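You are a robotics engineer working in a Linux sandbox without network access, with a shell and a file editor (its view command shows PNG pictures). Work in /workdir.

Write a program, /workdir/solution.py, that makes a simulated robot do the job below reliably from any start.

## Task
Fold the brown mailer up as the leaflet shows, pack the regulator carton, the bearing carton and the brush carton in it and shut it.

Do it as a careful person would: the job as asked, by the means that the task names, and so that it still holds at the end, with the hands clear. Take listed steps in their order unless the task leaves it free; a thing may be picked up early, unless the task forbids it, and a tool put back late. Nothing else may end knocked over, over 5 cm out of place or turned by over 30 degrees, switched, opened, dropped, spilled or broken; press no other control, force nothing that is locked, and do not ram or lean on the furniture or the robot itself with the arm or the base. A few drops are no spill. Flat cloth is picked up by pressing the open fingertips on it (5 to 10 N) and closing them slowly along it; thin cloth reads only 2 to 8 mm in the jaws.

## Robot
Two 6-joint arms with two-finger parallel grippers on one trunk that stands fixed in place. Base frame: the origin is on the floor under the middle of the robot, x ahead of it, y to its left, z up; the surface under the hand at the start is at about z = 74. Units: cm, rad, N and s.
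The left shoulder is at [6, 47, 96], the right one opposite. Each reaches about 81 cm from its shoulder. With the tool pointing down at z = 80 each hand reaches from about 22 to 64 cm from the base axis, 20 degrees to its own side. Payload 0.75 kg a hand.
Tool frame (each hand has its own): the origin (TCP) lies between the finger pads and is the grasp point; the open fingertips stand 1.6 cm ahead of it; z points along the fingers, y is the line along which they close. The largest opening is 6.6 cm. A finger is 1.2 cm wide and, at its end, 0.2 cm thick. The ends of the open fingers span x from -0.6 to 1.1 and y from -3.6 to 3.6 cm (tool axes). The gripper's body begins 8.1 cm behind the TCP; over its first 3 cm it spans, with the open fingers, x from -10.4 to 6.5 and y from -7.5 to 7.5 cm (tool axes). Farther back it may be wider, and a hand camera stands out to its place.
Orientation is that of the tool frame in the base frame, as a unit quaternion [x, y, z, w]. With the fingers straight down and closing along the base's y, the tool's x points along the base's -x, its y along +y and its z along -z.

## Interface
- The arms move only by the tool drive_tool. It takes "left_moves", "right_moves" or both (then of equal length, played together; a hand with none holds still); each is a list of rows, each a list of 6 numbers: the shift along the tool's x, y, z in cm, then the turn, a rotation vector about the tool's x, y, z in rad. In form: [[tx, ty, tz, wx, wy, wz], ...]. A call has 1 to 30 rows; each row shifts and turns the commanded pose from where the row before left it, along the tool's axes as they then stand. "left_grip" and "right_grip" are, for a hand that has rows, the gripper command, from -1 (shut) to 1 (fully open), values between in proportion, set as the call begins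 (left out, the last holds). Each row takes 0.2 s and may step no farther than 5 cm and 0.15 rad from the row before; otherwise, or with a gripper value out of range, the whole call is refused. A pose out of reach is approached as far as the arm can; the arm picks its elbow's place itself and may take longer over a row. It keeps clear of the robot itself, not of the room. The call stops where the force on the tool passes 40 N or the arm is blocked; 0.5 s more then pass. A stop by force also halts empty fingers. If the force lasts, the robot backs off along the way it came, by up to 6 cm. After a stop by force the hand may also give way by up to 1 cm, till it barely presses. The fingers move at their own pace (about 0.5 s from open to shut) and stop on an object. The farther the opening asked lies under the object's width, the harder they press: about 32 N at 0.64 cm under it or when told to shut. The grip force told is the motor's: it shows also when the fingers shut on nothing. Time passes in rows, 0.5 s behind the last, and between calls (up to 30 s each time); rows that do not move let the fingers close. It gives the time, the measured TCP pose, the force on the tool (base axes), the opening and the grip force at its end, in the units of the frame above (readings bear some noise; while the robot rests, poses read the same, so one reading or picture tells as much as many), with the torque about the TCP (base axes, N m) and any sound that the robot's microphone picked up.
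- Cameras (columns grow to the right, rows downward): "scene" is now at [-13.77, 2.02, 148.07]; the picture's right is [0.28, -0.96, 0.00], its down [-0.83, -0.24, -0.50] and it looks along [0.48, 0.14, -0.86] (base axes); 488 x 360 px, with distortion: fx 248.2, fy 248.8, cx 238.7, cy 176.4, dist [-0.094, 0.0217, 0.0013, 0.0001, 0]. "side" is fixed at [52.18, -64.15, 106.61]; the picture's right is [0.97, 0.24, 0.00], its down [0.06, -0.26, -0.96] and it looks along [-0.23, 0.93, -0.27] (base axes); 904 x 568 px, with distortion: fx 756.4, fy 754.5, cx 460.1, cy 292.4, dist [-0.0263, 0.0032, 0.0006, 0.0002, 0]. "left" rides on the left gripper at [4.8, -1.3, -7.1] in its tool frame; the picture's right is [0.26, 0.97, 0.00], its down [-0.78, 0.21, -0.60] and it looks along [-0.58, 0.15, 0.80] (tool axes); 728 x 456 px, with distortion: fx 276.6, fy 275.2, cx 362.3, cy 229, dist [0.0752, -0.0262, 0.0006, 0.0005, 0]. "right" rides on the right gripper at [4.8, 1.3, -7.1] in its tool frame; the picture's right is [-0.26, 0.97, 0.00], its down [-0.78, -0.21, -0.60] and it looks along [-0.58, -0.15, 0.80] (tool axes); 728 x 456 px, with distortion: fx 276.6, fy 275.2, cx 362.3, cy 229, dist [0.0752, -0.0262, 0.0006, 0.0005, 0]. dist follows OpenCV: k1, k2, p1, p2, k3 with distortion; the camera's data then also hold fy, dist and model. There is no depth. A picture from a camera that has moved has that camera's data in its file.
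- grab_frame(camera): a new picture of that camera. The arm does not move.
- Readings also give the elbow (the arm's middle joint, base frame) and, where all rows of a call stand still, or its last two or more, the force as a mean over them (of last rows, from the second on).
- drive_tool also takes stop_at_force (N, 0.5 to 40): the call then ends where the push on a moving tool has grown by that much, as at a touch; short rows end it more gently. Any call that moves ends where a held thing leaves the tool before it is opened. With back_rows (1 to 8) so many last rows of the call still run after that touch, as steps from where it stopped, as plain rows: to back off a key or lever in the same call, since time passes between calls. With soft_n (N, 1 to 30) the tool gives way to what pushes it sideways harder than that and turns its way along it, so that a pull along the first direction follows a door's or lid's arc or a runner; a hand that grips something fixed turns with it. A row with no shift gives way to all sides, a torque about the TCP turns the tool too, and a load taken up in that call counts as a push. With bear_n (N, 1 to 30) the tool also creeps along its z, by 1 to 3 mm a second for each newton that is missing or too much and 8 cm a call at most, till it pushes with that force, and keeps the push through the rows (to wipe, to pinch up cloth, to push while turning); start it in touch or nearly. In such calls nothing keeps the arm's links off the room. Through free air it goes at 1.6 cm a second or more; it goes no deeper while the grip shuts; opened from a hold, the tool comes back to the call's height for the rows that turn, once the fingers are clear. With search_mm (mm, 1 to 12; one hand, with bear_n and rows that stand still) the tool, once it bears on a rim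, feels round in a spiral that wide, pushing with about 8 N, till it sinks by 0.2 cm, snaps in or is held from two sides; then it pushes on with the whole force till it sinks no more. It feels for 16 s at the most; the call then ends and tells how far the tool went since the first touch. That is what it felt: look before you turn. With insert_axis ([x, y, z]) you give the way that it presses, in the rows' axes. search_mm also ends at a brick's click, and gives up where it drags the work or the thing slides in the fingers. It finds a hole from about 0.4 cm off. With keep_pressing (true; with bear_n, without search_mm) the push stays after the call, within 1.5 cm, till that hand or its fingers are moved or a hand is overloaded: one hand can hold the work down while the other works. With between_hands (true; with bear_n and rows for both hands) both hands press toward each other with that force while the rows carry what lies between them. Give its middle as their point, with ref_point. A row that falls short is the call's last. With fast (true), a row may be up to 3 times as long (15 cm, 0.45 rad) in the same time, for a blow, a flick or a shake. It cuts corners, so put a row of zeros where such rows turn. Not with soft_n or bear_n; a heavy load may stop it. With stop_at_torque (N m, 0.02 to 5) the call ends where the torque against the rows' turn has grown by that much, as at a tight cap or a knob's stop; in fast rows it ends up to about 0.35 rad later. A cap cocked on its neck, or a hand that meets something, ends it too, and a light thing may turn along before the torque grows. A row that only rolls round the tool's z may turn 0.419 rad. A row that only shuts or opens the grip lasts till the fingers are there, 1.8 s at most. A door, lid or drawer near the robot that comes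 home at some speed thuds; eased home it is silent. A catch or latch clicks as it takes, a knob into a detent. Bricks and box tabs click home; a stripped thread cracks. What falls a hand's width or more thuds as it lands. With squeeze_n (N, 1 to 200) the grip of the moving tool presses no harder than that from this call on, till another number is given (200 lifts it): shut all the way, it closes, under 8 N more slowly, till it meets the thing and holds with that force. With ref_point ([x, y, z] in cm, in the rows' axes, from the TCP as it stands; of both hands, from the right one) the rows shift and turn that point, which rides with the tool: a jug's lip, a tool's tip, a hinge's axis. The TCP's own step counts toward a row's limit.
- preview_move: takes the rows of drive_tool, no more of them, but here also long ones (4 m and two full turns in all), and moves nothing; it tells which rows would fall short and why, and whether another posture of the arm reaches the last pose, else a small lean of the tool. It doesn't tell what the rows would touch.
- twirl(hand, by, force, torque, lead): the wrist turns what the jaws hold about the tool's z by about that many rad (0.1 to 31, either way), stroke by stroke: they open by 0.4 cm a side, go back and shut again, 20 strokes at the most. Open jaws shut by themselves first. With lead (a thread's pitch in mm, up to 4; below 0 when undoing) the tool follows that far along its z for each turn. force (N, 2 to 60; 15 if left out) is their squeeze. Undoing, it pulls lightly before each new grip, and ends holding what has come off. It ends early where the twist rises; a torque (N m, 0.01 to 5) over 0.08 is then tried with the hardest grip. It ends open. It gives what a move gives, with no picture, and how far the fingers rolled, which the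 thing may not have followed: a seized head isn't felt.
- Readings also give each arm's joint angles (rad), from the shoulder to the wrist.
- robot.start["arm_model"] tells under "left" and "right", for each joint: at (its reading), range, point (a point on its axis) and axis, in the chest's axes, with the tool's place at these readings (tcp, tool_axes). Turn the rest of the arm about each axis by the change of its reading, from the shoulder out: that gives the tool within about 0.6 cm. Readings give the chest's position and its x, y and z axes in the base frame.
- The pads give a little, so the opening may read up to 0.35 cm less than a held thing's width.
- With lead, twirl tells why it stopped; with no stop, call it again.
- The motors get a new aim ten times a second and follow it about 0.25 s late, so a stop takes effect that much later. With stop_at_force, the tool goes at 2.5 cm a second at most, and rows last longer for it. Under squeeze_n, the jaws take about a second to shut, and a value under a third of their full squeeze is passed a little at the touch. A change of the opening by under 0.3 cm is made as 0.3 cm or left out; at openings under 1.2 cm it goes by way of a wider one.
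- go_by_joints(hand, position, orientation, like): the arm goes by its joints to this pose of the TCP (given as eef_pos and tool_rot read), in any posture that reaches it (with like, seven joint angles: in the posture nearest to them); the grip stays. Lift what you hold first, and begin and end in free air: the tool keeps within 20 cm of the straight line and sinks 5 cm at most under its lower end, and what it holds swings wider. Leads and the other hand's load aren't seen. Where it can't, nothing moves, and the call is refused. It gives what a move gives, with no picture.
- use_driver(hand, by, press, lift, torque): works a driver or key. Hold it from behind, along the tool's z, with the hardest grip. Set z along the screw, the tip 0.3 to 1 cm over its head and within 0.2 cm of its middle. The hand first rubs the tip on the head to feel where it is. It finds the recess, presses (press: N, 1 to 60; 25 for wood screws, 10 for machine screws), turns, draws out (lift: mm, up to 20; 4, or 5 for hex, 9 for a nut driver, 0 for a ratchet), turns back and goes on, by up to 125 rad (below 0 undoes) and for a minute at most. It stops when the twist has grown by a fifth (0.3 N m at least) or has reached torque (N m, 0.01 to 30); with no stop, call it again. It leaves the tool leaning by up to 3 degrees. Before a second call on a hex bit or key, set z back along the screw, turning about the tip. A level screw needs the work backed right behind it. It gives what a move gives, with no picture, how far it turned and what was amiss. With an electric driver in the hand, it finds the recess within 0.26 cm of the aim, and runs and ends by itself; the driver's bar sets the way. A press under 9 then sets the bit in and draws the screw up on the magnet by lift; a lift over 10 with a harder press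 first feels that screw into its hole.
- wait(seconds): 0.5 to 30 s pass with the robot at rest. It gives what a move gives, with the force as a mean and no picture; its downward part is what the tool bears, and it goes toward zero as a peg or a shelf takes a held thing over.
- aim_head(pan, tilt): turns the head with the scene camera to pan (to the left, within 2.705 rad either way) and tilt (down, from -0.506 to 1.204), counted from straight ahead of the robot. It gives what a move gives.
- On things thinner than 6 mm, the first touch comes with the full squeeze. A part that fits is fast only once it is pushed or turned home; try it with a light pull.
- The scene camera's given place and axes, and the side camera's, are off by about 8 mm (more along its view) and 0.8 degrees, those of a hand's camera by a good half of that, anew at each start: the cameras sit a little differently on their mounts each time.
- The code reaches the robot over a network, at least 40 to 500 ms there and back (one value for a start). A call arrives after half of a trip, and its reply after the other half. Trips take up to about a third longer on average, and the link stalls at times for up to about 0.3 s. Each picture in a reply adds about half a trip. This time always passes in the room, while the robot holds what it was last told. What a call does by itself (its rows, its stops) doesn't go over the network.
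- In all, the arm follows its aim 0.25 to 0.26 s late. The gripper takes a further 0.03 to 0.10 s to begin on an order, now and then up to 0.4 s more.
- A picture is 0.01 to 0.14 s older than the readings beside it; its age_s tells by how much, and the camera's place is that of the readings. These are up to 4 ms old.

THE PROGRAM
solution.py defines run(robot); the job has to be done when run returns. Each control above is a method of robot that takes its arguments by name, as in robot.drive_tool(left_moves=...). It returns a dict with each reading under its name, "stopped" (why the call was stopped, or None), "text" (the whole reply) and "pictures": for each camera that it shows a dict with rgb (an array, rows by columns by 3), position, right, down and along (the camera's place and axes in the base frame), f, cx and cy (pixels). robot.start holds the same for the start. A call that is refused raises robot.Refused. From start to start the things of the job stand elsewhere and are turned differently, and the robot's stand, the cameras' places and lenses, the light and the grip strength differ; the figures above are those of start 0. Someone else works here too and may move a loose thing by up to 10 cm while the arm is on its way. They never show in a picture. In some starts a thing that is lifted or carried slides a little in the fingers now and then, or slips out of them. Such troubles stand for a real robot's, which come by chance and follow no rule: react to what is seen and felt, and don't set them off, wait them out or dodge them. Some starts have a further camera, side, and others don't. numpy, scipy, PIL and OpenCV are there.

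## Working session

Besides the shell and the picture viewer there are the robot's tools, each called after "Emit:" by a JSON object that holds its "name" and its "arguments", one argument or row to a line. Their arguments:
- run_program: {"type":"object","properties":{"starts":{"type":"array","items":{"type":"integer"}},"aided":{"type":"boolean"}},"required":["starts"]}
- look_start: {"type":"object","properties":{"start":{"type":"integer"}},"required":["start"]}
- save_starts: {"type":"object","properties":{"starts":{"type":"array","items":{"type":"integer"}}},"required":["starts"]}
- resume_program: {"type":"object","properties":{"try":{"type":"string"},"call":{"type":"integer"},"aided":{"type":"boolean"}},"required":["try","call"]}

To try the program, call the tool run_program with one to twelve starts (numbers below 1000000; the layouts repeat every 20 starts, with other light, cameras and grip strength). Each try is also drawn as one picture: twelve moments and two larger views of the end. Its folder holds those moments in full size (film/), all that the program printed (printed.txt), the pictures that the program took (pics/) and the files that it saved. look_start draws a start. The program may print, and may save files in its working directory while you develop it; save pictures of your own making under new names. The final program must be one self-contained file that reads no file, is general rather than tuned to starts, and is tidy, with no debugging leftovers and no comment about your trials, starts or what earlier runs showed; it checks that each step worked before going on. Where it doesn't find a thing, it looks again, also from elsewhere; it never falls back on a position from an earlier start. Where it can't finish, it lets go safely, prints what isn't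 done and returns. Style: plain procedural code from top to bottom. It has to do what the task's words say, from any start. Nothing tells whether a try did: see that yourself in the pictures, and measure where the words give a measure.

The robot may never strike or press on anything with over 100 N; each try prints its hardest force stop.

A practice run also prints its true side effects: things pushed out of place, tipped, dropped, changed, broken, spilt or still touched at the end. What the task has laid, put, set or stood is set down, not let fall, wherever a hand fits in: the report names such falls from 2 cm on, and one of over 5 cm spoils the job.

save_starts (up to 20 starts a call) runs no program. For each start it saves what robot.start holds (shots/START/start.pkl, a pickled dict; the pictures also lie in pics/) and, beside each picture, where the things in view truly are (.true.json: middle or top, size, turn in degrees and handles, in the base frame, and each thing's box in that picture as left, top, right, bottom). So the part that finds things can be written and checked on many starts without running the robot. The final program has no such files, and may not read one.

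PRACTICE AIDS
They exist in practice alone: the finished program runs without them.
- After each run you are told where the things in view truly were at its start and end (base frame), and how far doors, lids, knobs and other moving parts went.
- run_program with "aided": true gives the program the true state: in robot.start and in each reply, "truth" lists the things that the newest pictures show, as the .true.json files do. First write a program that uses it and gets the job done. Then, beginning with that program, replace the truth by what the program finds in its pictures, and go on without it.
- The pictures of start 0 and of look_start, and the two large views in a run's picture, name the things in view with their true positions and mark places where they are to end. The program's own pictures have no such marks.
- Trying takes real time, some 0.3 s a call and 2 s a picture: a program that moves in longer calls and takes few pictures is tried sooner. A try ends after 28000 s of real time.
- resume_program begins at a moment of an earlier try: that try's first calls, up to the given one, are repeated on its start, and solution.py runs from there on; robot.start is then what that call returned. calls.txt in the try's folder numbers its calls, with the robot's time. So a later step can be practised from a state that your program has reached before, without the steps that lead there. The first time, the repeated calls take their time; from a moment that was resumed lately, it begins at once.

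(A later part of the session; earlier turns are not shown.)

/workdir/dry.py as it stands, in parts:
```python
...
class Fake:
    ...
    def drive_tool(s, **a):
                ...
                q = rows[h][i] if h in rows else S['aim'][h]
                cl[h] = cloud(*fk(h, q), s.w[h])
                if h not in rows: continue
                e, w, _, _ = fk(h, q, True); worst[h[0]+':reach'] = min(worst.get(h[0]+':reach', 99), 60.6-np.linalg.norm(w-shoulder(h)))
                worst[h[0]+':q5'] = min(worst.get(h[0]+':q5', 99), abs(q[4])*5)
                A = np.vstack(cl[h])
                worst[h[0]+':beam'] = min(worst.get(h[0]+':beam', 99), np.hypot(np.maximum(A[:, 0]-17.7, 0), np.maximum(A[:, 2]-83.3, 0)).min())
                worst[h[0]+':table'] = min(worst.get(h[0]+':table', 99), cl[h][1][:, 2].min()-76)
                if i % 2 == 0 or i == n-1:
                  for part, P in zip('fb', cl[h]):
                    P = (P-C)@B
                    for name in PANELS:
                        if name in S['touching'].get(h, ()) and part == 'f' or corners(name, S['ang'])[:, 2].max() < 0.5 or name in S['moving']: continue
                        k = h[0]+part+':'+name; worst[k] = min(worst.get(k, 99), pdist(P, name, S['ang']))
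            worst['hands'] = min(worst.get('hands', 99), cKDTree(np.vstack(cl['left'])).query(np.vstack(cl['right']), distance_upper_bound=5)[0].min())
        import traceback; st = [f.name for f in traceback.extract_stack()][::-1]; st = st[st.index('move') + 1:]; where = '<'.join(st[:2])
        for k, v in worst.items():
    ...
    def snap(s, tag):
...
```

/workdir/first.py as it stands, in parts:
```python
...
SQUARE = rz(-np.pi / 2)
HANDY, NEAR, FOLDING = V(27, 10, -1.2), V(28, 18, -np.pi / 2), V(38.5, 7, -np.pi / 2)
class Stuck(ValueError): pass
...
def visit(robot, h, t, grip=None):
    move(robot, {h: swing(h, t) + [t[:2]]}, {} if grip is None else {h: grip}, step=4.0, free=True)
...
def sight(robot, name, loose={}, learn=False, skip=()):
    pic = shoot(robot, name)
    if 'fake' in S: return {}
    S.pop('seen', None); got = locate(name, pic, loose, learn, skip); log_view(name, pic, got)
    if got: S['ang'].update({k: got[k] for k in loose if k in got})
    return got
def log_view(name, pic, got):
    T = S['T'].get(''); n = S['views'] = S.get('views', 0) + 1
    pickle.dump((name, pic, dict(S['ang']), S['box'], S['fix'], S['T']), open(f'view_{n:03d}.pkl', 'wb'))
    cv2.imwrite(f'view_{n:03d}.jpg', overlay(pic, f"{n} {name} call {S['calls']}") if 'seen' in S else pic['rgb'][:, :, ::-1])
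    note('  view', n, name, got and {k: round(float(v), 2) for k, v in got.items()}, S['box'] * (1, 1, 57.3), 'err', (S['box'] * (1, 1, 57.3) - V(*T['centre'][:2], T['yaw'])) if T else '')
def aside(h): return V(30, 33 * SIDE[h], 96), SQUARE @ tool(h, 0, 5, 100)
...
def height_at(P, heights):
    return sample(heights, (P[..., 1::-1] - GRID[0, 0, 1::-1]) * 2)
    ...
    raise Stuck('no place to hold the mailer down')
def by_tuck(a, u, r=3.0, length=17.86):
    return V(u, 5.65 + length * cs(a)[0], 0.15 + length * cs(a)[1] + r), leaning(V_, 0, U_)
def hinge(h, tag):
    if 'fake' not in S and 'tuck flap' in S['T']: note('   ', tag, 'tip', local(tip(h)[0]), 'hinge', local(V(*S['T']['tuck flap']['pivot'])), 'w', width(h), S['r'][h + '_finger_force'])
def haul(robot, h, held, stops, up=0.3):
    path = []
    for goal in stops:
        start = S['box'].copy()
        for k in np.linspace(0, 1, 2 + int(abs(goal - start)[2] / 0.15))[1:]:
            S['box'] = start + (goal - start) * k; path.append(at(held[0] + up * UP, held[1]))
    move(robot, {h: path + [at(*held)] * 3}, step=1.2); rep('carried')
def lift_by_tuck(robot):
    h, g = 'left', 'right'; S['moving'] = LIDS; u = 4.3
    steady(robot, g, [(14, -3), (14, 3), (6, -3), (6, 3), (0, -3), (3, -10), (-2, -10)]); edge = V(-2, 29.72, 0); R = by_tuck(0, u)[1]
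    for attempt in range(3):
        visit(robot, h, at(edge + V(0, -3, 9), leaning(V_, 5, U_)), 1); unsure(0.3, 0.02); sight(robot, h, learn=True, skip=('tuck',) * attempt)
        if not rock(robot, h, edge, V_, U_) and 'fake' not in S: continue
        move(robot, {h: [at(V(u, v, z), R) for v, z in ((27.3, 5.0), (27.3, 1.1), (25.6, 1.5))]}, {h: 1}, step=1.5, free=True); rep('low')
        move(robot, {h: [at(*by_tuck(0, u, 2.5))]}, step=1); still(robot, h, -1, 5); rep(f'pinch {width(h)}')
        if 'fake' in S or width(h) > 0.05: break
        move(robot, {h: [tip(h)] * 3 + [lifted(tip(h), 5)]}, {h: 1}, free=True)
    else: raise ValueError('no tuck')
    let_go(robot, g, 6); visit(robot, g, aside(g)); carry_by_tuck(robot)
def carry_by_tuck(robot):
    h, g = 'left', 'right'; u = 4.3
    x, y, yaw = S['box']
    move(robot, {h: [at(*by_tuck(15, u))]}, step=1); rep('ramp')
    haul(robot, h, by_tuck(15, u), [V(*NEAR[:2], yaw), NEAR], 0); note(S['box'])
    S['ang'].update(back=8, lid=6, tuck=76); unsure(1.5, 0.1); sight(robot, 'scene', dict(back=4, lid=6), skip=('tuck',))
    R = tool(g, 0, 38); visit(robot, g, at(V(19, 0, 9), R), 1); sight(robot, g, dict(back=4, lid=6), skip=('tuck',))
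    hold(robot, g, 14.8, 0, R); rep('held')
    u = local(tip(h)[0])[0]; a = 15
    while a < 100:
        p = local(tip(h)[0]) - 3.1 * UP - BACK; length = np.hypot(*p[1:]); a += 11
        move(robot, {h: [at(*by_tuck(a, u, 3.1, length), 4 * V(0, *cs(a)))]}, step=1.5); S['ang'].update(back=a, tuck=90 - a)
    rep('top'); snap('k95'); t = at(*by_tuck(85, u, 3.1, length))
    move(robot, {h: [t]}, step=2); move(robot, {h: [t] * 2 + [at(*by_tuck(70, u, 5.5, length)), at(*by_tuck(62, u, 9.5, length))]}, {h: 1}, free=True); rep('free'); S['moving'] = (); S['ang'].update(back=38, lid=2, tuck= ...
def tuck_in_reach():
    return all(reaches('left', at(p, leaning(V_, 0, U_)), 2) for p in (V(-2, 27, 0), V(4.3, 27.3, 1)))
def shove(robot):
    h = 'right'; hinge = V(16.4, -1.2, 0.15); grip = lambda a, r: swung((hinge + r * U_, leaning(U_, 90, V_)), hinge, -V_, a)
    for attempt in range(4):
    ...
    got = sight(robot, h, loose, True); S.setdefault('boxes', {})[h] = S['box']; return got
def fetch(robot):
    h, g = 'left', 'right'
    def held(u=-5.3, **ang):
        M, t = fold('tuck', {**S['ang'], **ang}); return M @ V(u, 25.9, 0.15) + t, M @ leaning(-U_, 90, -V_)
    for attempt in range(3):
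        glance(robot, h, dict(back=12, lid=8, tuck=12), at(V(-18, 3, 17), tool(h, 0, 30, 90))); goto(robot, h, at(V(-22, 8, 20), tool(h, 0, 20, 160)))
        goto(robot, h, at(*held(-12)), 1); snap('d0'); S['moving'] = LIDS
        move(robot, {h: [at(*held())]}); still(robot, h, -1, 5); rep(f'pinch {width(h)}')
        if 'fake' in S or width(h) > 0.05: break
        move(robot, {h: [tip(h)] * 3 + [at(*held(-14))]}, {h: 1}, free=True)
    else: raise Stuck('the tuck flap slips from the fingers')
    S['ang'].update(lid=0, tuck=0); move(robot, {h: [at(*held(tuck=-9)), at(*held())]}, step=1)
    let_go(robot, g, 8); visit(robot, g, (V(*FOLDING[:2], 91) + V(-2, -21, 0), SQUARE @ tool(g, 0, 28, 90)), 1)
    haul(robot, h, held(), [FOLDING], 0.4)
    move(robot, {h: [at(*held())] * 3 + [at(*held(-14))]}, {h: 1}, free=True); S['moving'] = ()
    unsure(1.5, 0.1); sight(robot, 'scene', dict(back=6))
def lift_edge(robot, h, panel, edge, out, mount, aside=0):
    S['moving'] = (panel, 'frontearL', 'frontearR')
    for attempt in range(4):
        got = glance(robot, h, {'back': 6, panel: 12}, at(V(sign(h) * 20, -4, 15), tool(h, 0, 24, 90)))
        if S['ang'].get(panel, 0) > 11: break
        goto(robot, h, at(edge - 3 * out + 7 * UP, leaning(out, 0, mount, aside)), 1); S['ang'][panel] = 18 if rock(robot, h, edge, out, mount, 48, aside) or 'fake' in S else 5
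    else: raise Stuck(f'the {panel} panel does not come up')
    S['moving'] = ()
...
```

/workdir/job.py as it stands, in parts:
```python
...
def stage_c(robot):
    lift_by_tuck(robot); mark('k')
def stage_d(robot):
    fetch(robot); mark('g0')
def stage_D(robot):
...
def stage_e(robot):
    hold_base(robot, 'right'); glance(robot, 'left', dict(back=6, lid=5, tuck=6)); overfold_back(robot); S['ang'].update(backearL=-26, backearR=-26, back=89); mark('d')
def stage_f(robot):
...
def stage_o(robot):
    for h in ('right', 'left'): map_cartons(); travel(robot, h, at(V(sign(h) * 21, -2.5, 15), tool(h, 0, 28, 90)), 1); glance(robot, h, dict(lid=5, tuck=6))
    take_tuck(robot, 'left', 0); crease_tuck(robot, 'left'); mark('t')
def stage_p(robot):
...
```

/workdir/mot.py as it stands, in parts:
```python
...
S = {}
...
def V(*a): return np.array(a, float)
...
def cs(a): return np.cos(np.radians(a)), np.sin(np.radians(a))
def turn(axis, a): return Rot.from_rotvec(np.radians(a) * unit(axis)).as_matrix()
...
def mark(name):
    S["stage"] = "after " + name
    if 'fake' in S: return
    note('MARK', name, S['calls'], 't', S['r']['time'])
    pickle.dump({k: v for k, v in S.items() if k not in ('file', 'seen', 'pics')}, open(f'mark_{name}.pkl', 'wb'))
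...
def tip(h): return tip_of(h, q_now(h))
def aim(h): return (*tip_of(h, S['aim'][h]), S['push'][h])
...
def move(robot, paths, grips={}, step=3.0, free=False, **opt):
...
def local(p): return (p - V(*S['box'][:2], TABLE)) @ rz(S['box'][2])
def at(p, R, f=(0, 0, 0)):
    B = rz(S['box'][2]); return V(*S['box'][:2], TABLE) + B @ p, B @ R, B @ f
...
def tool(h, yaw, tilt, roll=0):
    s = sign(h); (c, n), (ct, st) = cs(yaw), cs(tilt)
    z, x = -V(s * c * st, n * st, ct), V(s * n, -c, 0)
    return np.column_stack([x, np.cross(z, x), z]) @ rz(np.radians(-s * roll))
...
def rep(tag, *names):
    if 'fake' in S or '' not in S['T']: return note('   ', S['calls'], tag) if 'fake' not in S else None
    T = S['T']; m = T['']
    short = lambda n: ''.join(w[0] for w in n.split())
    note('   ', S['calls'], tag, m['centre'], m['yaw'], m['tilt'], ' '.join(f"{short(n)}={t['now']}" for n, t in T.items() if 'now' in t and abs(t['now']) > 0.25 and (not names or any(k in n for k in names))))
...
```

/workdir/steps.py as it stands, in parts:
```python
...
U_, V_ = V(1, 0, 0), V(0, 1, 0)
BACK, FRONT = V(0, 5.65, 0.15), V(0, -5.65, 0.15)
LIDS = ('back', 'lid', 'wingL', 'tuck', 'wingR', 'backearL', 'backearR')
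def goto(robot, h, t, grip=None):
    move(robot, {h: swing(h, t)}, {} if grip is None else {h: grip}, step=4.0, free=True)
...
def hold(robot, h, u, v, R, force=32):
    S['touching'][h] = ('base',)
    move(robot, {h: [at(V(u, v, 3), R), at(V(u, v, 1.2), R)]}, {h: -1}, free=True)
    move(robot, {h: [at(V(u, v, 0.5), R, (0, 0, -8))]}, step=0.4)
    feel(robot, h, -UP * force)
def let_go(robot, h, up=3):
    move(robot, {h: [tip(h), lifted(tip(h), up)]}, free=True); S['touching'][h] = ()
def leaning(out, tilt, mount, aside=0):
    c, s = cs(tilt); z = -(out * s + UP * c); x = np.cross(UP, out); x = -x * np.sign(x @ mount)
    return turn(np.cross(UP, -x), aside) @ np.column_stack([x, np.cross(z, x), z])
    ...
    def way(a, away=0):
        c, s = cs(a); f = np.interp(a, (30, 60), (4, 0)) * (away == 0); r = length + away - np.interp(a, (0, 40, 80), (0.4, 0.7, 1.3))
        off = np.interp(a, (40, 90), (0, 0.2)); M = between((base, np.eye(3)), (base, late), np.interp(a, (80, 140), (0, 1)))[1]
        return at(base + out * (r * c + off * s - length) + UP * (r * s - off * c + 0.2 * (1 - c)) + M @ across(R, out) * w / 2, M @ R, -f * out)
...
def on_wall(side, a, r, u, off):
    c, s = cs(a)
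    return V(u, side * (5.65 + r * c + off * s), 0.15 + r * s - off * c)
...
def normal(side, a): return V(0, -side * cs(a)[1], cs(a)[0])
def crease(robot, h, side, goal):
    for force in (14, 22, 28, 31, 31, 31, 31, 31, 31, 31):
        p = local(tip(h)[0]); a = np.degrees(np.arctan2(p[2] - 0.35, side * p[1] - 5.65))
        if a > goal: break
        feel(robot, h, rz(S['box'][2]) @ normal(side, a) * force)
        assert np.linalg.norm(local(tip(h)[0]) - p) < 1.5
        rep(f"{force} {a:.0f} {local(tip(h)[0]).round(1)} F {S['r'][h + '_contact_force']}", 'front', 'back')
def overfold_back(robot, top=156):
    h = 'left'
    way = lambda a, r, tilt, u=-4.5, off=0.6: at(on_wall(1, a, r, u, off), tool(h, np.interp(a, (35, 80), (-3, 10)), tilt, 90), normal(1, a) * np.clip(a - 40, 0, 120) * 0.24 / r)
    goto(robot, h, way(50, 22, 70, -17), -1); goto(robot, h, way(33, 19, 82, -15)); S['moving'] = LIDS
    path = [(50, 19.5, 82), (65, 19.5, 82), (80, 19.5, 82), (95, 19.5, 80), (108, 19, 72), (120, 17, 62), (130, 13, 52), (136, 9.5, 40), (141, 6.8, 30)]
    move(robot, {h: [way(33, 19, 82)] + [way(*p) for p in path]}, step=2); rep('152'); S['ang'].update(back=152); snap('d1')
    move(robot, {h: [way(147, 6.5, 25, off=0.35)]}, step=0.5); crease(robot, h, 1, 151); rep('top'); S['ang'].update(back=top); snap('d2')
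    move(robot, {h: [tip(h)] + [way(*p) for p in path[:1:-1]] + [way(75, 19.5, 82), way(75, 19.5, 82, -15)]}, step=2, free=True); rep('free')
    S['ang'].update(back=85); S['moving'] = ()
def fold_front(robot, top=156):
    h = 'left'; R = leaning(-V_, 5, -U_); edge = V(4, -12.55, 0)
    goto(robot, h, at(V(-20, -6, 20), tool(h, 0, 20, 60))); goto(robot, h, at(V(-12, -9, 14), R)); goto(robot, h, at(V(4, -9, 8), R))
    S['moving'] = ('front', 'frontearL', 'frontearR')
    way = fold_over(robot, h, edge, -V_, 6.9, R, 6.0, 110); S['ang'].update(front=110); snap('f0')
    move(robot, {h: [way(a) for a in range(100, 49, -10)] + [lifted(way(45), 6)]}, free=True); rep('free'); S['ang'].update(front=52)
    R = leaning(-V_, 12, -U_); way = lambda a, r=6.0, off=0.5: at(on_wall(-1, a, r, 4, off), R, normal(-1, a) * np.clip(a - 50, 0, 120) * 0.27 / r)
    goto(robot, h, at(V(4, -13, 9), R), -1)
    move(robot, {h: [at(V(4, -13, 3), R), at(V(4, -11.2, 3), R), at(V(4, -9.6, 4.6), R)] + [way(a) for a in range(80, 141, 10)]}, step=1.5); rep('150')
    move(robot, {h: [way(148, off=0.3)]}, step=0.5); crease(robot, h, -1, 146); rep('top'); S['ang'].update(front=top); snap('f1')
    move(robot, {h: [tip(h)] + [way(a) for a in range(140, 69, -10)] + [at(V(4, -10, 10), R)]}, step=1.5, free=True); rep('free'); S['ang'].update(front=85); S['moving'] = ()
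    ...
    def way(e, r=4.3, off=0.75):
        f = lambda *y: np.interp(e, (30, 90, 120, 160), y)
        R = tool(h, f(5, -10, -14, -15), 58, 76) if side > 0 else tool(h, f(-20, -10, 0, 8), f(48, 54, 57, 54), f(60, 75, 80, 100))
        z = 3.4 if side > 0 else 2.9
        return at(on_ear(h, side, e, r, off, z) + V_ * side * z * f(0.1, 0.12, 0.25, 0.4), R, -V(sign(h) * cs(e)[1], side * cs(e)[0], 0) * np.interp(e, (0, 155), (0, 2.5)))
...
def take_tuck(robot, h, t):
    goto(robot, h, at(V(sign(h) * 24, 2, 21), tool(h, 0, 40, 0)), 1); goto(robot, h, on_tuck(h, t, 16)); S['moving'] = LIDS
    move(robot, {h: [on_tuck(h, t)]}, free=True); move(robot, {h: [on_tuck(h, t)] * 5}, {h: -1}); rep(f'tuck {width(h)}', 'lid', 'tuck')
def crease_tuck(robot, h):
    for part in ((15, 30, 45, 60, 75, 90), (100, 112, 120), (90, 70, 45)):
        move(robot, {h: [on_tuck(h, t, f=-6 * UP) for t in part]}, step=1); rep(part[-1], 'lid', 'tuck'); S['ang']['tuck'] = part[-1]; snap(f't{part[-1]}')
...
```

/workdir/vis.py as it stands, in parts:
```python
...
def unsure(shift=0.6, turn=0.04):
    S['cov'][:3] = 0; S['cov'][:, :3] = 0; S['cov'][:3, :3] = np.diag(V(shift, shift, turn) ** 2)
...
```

```bash
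cd /workdir; sed -i "s/note('  view', n, name, got and {k: round(float(v), 2) for k, v in got.items()},/note('  view', n, name, got and ' '.join(f'{k}={v:.1f}' for k, v in got.items()),/" first.py; cut -c1-190 runs/050_start10/log.txt | sed -n '/MARK c/,$p' | sed "s/'//g;s/  */ /g"; echo; cut -c1-190 runs/050_start0/log.txt | sed -n '/MARK v/,$p'| grep -v route | sed "s/'//g;s/  */ /g"
```

```text
MARK c 35 t 64.2
 view 15 right {points: 192.0, share: 0.67, back: -0.09, innerR: -0.29} [ 35.1 0.96 -93.29] err [-0.4 -0.34 -0.29]
 down [ 0.39 -0.22 -0.29]
 44 squeezed [ 0.12 -0.13 0.12] w 5.78 11.4 [35.5, 1.3, 74.2] -93.0 0 rwt=-0.3 riw=0.3
 45 48 [-0.43 0.02 0.28] w 5.74 12.6 [35.5, 1.4, 74.2] -93.0 0 rwt=0.3 riw=46.8
 46 set [35.5, 1.4, 74.2] -93.0 0 rwt=-1.3 riw=13.9
 view 16 right {points: 195.0, share: 0.67, back: -0.04, innerR: 12.28} [ 35.1 0.98 -93.24] err [-0.4 -0.42 -0.24]
 51 in [35.5, 1.6, 74.2] -93.0 0 rwt=-1.3 riw=13.8
 52 pinch 0.26 [35.6, 2.5, 74.2] -93.0 0 rfe=0.5 rwt=4.8 riw=30.5
 53 carried [27.5, 10.7, 74.2] -70.0 0 rfe=0.5 rwt=3.6 riw=35.3
 view 17 scene {points: 171.0, share: 0.58} [ 27.3 10.34 -70.71] err [-0.2 -0.36 -0.71]
MARK sh 55 t 107.2
steady 15 14 -3 0 90
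 view 18 left {points: 61.0, share: 0.5} [ 27.41 10.45 -70.89] err [-0.09 -0.25 -0.89]
 down [ 0.13 -0.04 0.04]
 67 squeezed [-0.04 -0.15 0.07] w 5.85 11.7 [27.5, 10.7, 74.1] -70.0 0 rfe=0.5 rwt=1.2 riw=19.5
 68 48 [-0.01 -0.14 -0.17] w 5.79 12.2 [27.5, 10.7, 74.1] -70.0 0 rfe=0.5 rwt=1.2 riw=19.5 tf=47.6
 69 set [27.4, 10.7, 74.2] -70.0 0 rfe=0.5 rwt=1.4 riw=19.5 tf=19.5
 70 low [27.4, 10.7, 74.2] -70.0 0 rfe=0.5 rwt=1.4 riw=19.5 l=0.4 tf=19.8
 72 pinch 0.32 [27.5, 10.7, 74.2] -70.0 0 rfe=0.5 rwt=1.4 riw=19.5 tf=82.8
 75 ramp [27.1, 10.6, 74.4] -70.0 5 bw=1.5 row=2.1 rfe=0.5 rbe=0.5 rwt=1.1 riw=19.4 l=3.6 tf=79.4
 76 carried [27.8, 18.2, 74.2] -89.0 6 bw=1.8 rfe=0.5 rbe=0.5 rwt=1.0 riw=19.3 l=4.4 tf=76.9
[28. 18. -1.57]
 view 19 scene {points: 77.0, share: 0.3} [ 28.16 17.94 -90.16] err [ 0.36 -0.26 -1.16]
 view 20 right {points: 60.0, share: 0.35, back: 8.91, lid: 5.78} [ 28.26 18.07 -90.64] err [ 0.36 -0.13 -1.64]
 82 held [27.9, 18.3, 74.2] -90.0 2 bw=6.3 rfe=0.5 rbe=0.5 rwt=1.2 riw=19.3 l=5.8 tf=75.0
 90 top [27.4, 18.3, 74.1] -88.0 10 bw=85.2 rfe=0.5 rbe=0.5 rwt=2.4 riw=19.3 l=6.7 tf=-9.1
 92 free [27.4, 18.2, 74.1] -88.0 0 bw=30.4 rfe=0.5 rbe=0.5 rwt=1.9 riw=19.3 tf=18.0
MARK k 92 t 179.3
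 view 21 left {points: 110.0, share: 0.43, back: 30.99, lid: -0.58, tuck: 16.99} [ 27.38 17.97 -88.69] err [-0.02 -0.23 -0.69]
 100 pinch 0.2 [27.4, 18.2, 74.1] -88.0 0 bw=29.7 rfe=0.5 rbe=0.5 rwt=2.0 riw=19.2 l=-0.4 tf=17.9
FAILED [(stage_d, 13), (fetch, 136), (haul, 80), (move, 69), (solve, 56)] ValueError(left cannot reach [60.7 13.1 84.9] [ 0. -1. -0.] [0.22145437 1.23124734 0.87808179 1.68663138 

MARK v 26 t 57.0
 view 12 scene regulator [49.08 -6.21 90.56] 0.8 true ([49.3, -6.3, 75.0], 87.0)
 view 13 scene bearing [58.41 16.77 45.19] 0.44 true ([58.9, 16.7, 74.8], 136.0)
 view 14 scene brush [ 57.12 5.09 215.41] 0.2 true ([57.7, 5.0, 74.8], -144.0)
clear regulator [regulator, brush]
 view 15 right regulator [49.17 -6.37 87.71] 0.74 true ([49.3, -6.3, 75.0], 87.0)
 down [ 0.01 0.03 -0.02]
 pick regulator miss [ 0.03 0.01 -0.02] w 5.12 (hand, right) (lean, 22) (mount, -1) (tilt, 0)
 to [ 55. -6.5 -140.44]
 down [-0.03 -0.01 0.14]
 put regulator [-0.03 0.02 -0.01] 5.12 [-4.5, -3.9, 1.2]
clear brush [brush]
 view 16 left brush [57.68 5.02 35.71] 0.6 true ([57.7, 5.0, 74.8], -144.0)
 view 17 left brush [ 57.68 4.97 216.3 ] 0.6 true ([57.7, 5.0, 74.8], -144.0)
 rake brush 42
 down [ 0.13 -0.11 0.06]
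 view 18 left brush [51.06 11.08 41.61] 0.46 true ([51.3, 11.0, 74.8], -138.0)
clear brush [brush]
 view 19 left brush [51.2 11.07 42.26] 0.62 true ([51.3, 11.0, 74.8], -138.0)
 down [-0.02 0. -0.04]
 pick brush miss [-0.01 0.02 -0.04] w 3.5 (hand, left) (lean, 22) (mount, -1) (tilt, 0)
 to [ 56.5 8.5 142.69]
 down [0.15 0.06 0.25]
 put brush [ 0.14 -0.07 0.1 ] 3.5 [-4.2, 3.8, 0.4]
MARK c 80 t 135.7
MARK sh 80 t 135.7
steady 15 14 -3 0 90
 view 20 left {points: 76.0, share: 0.59} [ 28.84 13.72 -48.04] err [-0.06 0.12 -0.04]
 down [-0. 0.04 -0.03]
 92 squeezed [-0.18 -0.13 0.14] w 5.99 11.8 [28.9, 13.6, 74.2] -48.0 0 rwt=1.1
 93 48 [ 0.09 -0.18 -0.2 ] w 5.91 12.3 [28.9, 13.6, 74.2] -48.0 0 rwt=1.2 tf=47.3
 94 set [28.9, 13.6, 74.2] -48.0 0 rwt=1.2 tf=18.5
 95 low [28.9, 13.6, 74.2] -48.0 0 rwt=1.2 l=0.4 tf=19.1
 97 pinch 0.76 [28.9, 13.5, 74.2] -48.0 0 rwt=1.2 tf=69.2
 100 ramp [28.8, 13.3, 74.3] -48.0 1 rwt=1.1 l=5.3 bw=4.0 tf=78.2
 101 carried [27.5, 17.0, 74.3] -89.0 2 rwt=1.0 l=6.0 bw=4.3 tf=77.3
[28. 18. -1.57]
 view 21 scene {points: 152.0, share: 0.58} [ 27.52 16.96 -88.52] err [ 0.02 -0.04 0.48]
 view 22 right {points: 118.0, share: 0.67, back: 6.53, lid: 6.38} [ 27.43 17. -88.83] err [-0.07 0. 0.17]
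 107 held [27.5, 17.0, 74.2] -89.0 0 rwt=1.0 l=6.5 bw=6.5 fw=1.2 tf=76.3
 115 top [27.5, 17.0, 74.2] -89.0 0 rwt=1.4 l=6.3 bw=98.3 fw=1.2 tf=-12.3
 117 free [27.5, 16.9, 74.1] -89.0 0 rwt=2.1 l=0.4 bw=38.6 fw=1.2 tf=12.6
MARK k 117 t 209.2
 view 23 left {points: 134.0, share: 0.53, back: 38.08, lid: 1.25, tuck: 11.71} [ 27.21 16.86 -88.63] err [-0.29 -0.04 0.37]
123 l aim [-12. 21.06 13.21] err [0.65 0.03 1.08] F [ 0. -6. 6.] w 6.61 the left forearm leant on something, up to 23 N
124 l aim [-5.3 21.06 13.21] err [-0.36 0.09 -0.91] F [-1. -4. 1.] w 6.61 the left forearm leant on something, up to 22 N
 125 pinch 0.2 [27.4, 16.9, 74.2] -89.0 0 rwt=1.7 bw=36.5 fw=1.2 tf=12.9
129 l aim [-5.3 21.59 12.64] err [-0.44 0.14 -1.1 ] F [-1. -5. 4.] w 0.17 the left forearm leant on something, up to 11 N
 129 carried [38.4, 7.2, 74.4] -90.0 1 rwt=1.2 row=0.7 l=-1.3 bw=35.9 fw=1.2 tf=3.6
130 l aim [-14. 21.59 12.64] err [ 3.93 -2.02 -1.51] F [-1. -3. 1.] w 6.58 the left forearm leant on something, up to 25 N stopped in row 6 (left hand): the arm was blocked (forearm on 
 view 24 scene {points: 266.0, share: 0.89, back: 35.56} [ 38.35 7.17 -89.99] err [-0.05 -0.03 0.01]
MARK g0 131 t 254.3
 view 25 right {points: 213.0, share: 0.73, back: 35.06, innerR: 2.17} [ 38.3 7.16 -90.1 ] err [-0.1 -0.04 -0.1 ]
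 down [ 0.02 0.02 -0.01]
 140 squeezed [ 0.06 -0.05 0.15] w 5.66 10.9 [38.4, 7.2, 74.2] -90.0 0 riw=0.5 rwt=-0.5 l=-1.2 bw=35.7 fw=1.2 tf=4.8
 141 48 [-0.32 0.03 0.29] w 5.63 12.7 [38.4, 7.2, 74.2] -90.0 0 riw=46.4 l=-1.2 bw=35.7 fw=1.2 tf=4.9
 142 set [38.4, 7.1, 74.1] -90.0 0 riw=13.9 rwt=-1.2 l=-1.2 bw=35.6 fw=1.2 tf=4.9
 view 26 right {points: 220.0, share: 0.75, back: 34.82, innerR: 12.4} [ 38.18 7.09 -89.74] err [-0.22 -0.01 0.26]
 view 27 left {points: 178.0, share: 0.61, back: 35.04, innerL: 0.4} [ 38.19 7.05 -89.76] err [-0.21 -0.05 0.24]
 down [-0.05 -0.08 -0. ]
 155 squeezed [-0.2 -0.29 0.09] w 6.02 11.9 [38.3, 7.2, 74.2] -90.0 0 riw=13.9 rwt=-1.2 l=-1.2 bw=35.6 fw=1.2 tf=4.9 lwt=-0.5 liw=0.6 lfe=0.5
 156 48 [0.45 0.02 0.32] w 5.99 11.4 [38.4, 7.2, 74.2] -90.0 0 riw=13.9 rwt=-1.1 l=-1.2 bw=35.6 fw=0.9 tf=4.9 liw=47.4 lfe=0.5
 157 set [38.4, 7.2, 74.1] -90.0 0 riw=13.9 rwt=-1.1 row=0.4 l=-1.2 bw=35.6 fw=0.9 tf=4.9 lwt=-1.2 liw=14.3 lfe=0.5
 view 28 left {points: 182.0, share: 0.61, back: 34.86, innerL: 12.15} [ 38.19 7.13 -89.78] err [-0.21 -0.07 0.22]
 view 29 left {points: 179.0, share: 0.6, back: 34.91, front: 0.82} [ 38.17 7.09 -89.77] err [-0.23 -0.11 0.23]
 down [ 0.06 -0.04 0.04]
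 169 squeezed [-0.04 -0.12 0.14] w 5.71 11.0 [38.3, 7.2, 74.2] -90.0 0 riw=14.0 rwt=-1.1 l=-1.2 bw=35.5 tf=4.9 low=0.4 lwt=-1.1 liw=14.5 lfe=0.5
 170 48 [-0.07 0.53 0.29] w 5.68 12.6 [38.3, 7.2, 74.1] -90.0 0 riw=14.0 rwt=-1.1 l=-1.2 bw=35.5 fw=46.7 tf=4.9 low=0.4 lwt=-1.1 liw=14.5 lfe=0.5
 171 set [38.2, 7.2, 74.1] -90.0 0 riw=14.0 rwt=-1.1 l=-1.2 bw=34.9 fw=13.8 tf=4.9 low=0.3 lwt=-1.1 liw=14.5 lfe=0.5
 view 30 left {points: 165.0, share: 0.56, back: 34.33, front: 14.33} [ 38.05 7.2 -89.83] err [-0.15 0. 0.17]
MARK g 174 t 359.3
 view 31 right {points: 200.0, share: 0.69, back: 34.2, front: 13.28} [ 38.07 7.14 -89.67] err [-0.13 -0.06 0.33]
 view 32 left {points: 154.0, share: 0.53, back: 34.77} [ 38.02 7.2 -89.98] err [-0.18 -0. 0.02]
184 l aim [-15. 21.91 9.99] err [ 0.12 -1.02 2.02] F [ 0. 3. -2.] w 0.0 the left forearm leant on something, up to 18 N stopped in row 3 (left hand): the arm was blocked; the commande
 186 152 [38.4, 7.2, 74.2] -90.0 0 rfe=1.3 riw=14.1 rwt=1.2 l=-1.2 bw=39.6 fw=13.9 tf=5.0 lwt=-1.1 liw=14.5 lfe=0.5 rbe=-0.5
FAILED [(stage_e, 17), (overfold_back, 54), (crease, 46)] AssertionError()
```

```bash
cd /workdir; python - <<'E'
s=open('first.py').read()
a=s.index('def by_tuck'); b=s.index('def hinge')
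s=s[:a]+'''def by_tuck(a, u, lean=0, length=17.86, r=3.1):
    return BACK + V(u, *cs(a)) * (1, length, length) + r * V(0, *cs(90 + lean)), turn(U_, lean) @ leaning(V_, 0, U_)
'''+s[b:]
a=s.index('def hinge'); b=s.index('def haul'); s=s[:a]+s[b:]
s=s.replace("at(*by_tuck(0, u, 2.5))","at(*by_tuck(0, u, r=2.5))").replace("let_go(robot, g, 6); visit(robot, g, aside(g)); carry_by_tuck(robot)","let_go(robot, g, 6); visit(robot, g, aside(g)); mark('k0')")
a=s.index('def carry_by_tuck'); b=s.index('def tuck_in_reach')
s=s[:a]+'''def carry_by_tuck(robot):
    h, g = 'left', 'right'; u = 4.3
    x, y, yaw = S['box']
    move(robot, {h: [at(*by_tuck(15, u, 5))]}, step=1); rep('ramp')
    haul(robot, h, by_tuck(15, u, 5), [V(*NEAR[:2], yaw), NEAR], 0)
    S['ang'].update(back=8, lid=6, tuck=80); unsure(1.5, 0.1); sight(robot, 'scene', dict(back=4, lid=6), skip=('tuck',))
    R = tool(g, 0, 42); visit(robot, g, at(V(19, 0, 9), R), 1); sight(robot, g, dict(back=4, lid=6), skip=('tuck',))
    hold(robot, g, 13.5, 1.5, R); rep('held')
    u = local(tip(h)[0])[0]; lean = 5
    for a, tilt, pull in zip((26, 37, 48, 59, 70, 81, 92, 103, 114, 125, 105, 85, 70, 58), (0,) * 8 + (9, 20, 8, 10, 18, 25), (4,) * 10 + (3, 2, 2, 0)):
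        length = np.hypot(*(local(tip(h)[0]) - by_tuck(0, 0, lean, 0)[0])[1:]); lean = tilt
        move(robot, {h: [at(*by_tuck(a, u, lean, length), pull * V(0, *cs(a)))]}, step=1.5); S['ang'].update(back=a, tuck=90 - a + lean)
        if a in (103, 125, 58): rep(f'{a} {length:.1f}'); snap(f'k{a}')
    let_go(robot, g, 8); visit(robot, g, (V(*FOLDING[:2], 91) + V(-2, -21, 0), SQUARE @ tool(g, 0, 28, 90)), 1); rep('let go')
    haul(robot, h, by_tuck(58, u, 32, length), [FOLDING], 0.3)
    move(robot, {h: [aim(h)] * 3 + [at(*by_tuck(58, u, 20, length, 9))]}, {h: 1}, free=True); rep('free'); S['moving'] = (); S['ang'].update(back=55, lid=2, tuck=35)
    goto(robot, h, at(V(-12, 2, 24), tool(h, 0, 24, 45))); unsure(1.5, 0.1); sight(robot, 'scene', dict(back=8, lid=5, tuck=20))
'''+s[b:]
a=s.index('def fetch'); b=s.index('def lift_edge'); s=s[:a]+s[b:]
s=s.replace("V(28, 18, -np.pi / 2)","V(30, 18, -np.pi / 2)").replace("if S['ang'].get(panel, 0) > 11: break","if S['ang'].get(panel, 0) > 9: break").replace("S['ang'][panel] = 18 if","S['ang'][panel] = 13 if")
s=s.replace("{'back': 6, panel: 12}","{'back': 6, 'lid': 4, 'tuck': 10, panel: 12}")
open('first.py','w').write(s)
s=open('steps.py').read()
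a=s.index("    way = lambda a, r, tilt, u=-4.5"); b=s.index("def fold_front")
s=s[:a]+'''    way = lambda a, r, tilt, u=-4.5, off=0.6: at(on_wall(1, a, r, u, off), tool(h, np.interp(a, (35, 80), (3, 12)), tilt, 90), normal(1, a) * np.clip(a - 55, 0, 120) * 0.27 / r)
    first = S['ang']['back'] - 2; behind = on_wall(1, first, 18, -4.5, 0)[1] + 4
    goto(robot, h, at(V(-7, 5, 27), tool(h, 0, 60, 90)), -1); move(robot, {h: [at(V(-4.5, behind, 26), tool(h, 0, 72, 90)), at(V(-4.5, behind, 19), tool(h, 0, 76, 90)), way(first, 17, 78, off=2.5)]}, free=True); S['moving'] = LIDS
    path = [(65, 17, 78), (80, 17, 80), (95, 17, 80), (108, 17, 72), (120, 16, 62), (130, 13, 52), (136, 9.5, 40), (141, 6.8, 30)]
    move(robot, {h: [way(first, 17, 78)] + [way(*p) for p in path]}, step=2); rep('152'); S['ang'].update(back=152); snap('d1')
    move(robot, {h: [way(147, 6.5, 25, off=0.35)]}, step=0.5); crease(robot, h, 1, 151); rep('top'); S['ang'].update(back=top); snap('d2')
    move(robot, {h: [tip(h)] + [way(*p) for p in path[:0:-1]] + [way(72, 17, 78), way(72, 21, 70, -11, 2)]}, step=2, free=True); rep('free')
    S['ang'].update(back=85); S['moving'] = (); move(robot, {h: [at(V(-17, 2, 23), tool(h, 0, 50, 90))]}, free=True)
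'''+s[b:]
open('steps.py','w').write(s)
s=open('job.py').read()
s=s.replace("    lift_by_tuck(robot); mark('k')","    lift_by_tuck(robot)").replace("fetch(robot); mark('g0')","carry_by_tuck(robot); mark('g0')").replace("sh k g0","sh k0 g0").replace("dict(back=6, lid=5, tuck=6)); overfold","dict(back=6, lid=5, tuck=10)); overfold")
s=s.replace("take_tuck(robot, 'left', 0); crease_tuck(robot, 'left')","take_tuck(robot, 'left', S['ang']['tuck']); crease_tuck(robot, 'left')").replace("dict(lid=5, tuck=6))\n","dict(lid=5, tuck=10))\n")
open('job.py','w').write(s)
s=open('steps.py').read()
s=s.replace("for part in ((15, 30, 45, 60, 75, 90), (100, 112, 120), (90, 70, 45)):","for part in ((45, 60, 75, 90), (100, 112, 120), (90, 70, 45)):")
open('steps.py','w').write(s)
s=open('dry.py').read()
s=s.replace("""                if i % 2 == 0 or""","""                if 'heights' in S:
                    from first import height_at
                    ring = np.array([(3.2*np.cos(t), 3.2*np.sin(t), -1) for t in np.arange(0, 6.2, 0.8)] + [(0, 0, -3.4)])
                    Q = np.vstack([A[::5], (np.linspace(w, e, 9)[:, None] + ring).reshape(-1, 3)]); H = height_at(Q, S['heights'])
                    if (H > 3).any(): worst[h[0]+':stand'] = min(worst.get(h[0]+':stand', 99), ((Q[:, 2] - 74 - H)[H > 3]).min() / 2.4 - 1)
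                if i % 2 == 0 or""")
open('dry.py','w').write(s)
E
for n in 0 10; do python dry.py $n 2>&1 | cut -c1-200; done
```

```text
[('run', 3), ('go', 64), ('stage_d', 13), ('carry_by_tuck', 106)] left cannot reach [50.5  2.7 97.8] [ 0.34 -0.   -0.94] None
   sh descend<rock l:stand=0.2
   sh rock<lift_by_tuck l:stand=-0.2
   sh feel<rock l:stand=-0.2
   sh lift_by_tuck<stage_c l:stand=-0.2
time 252 calls 138
[('run', 3), ('go', 64), ('stage_d', 13), ('carry_by_tuck', 106)] left cannot reach [50.5  2.7 97.8] [ 0.34 -0.   -0.94] None
time 187 calls 98
```

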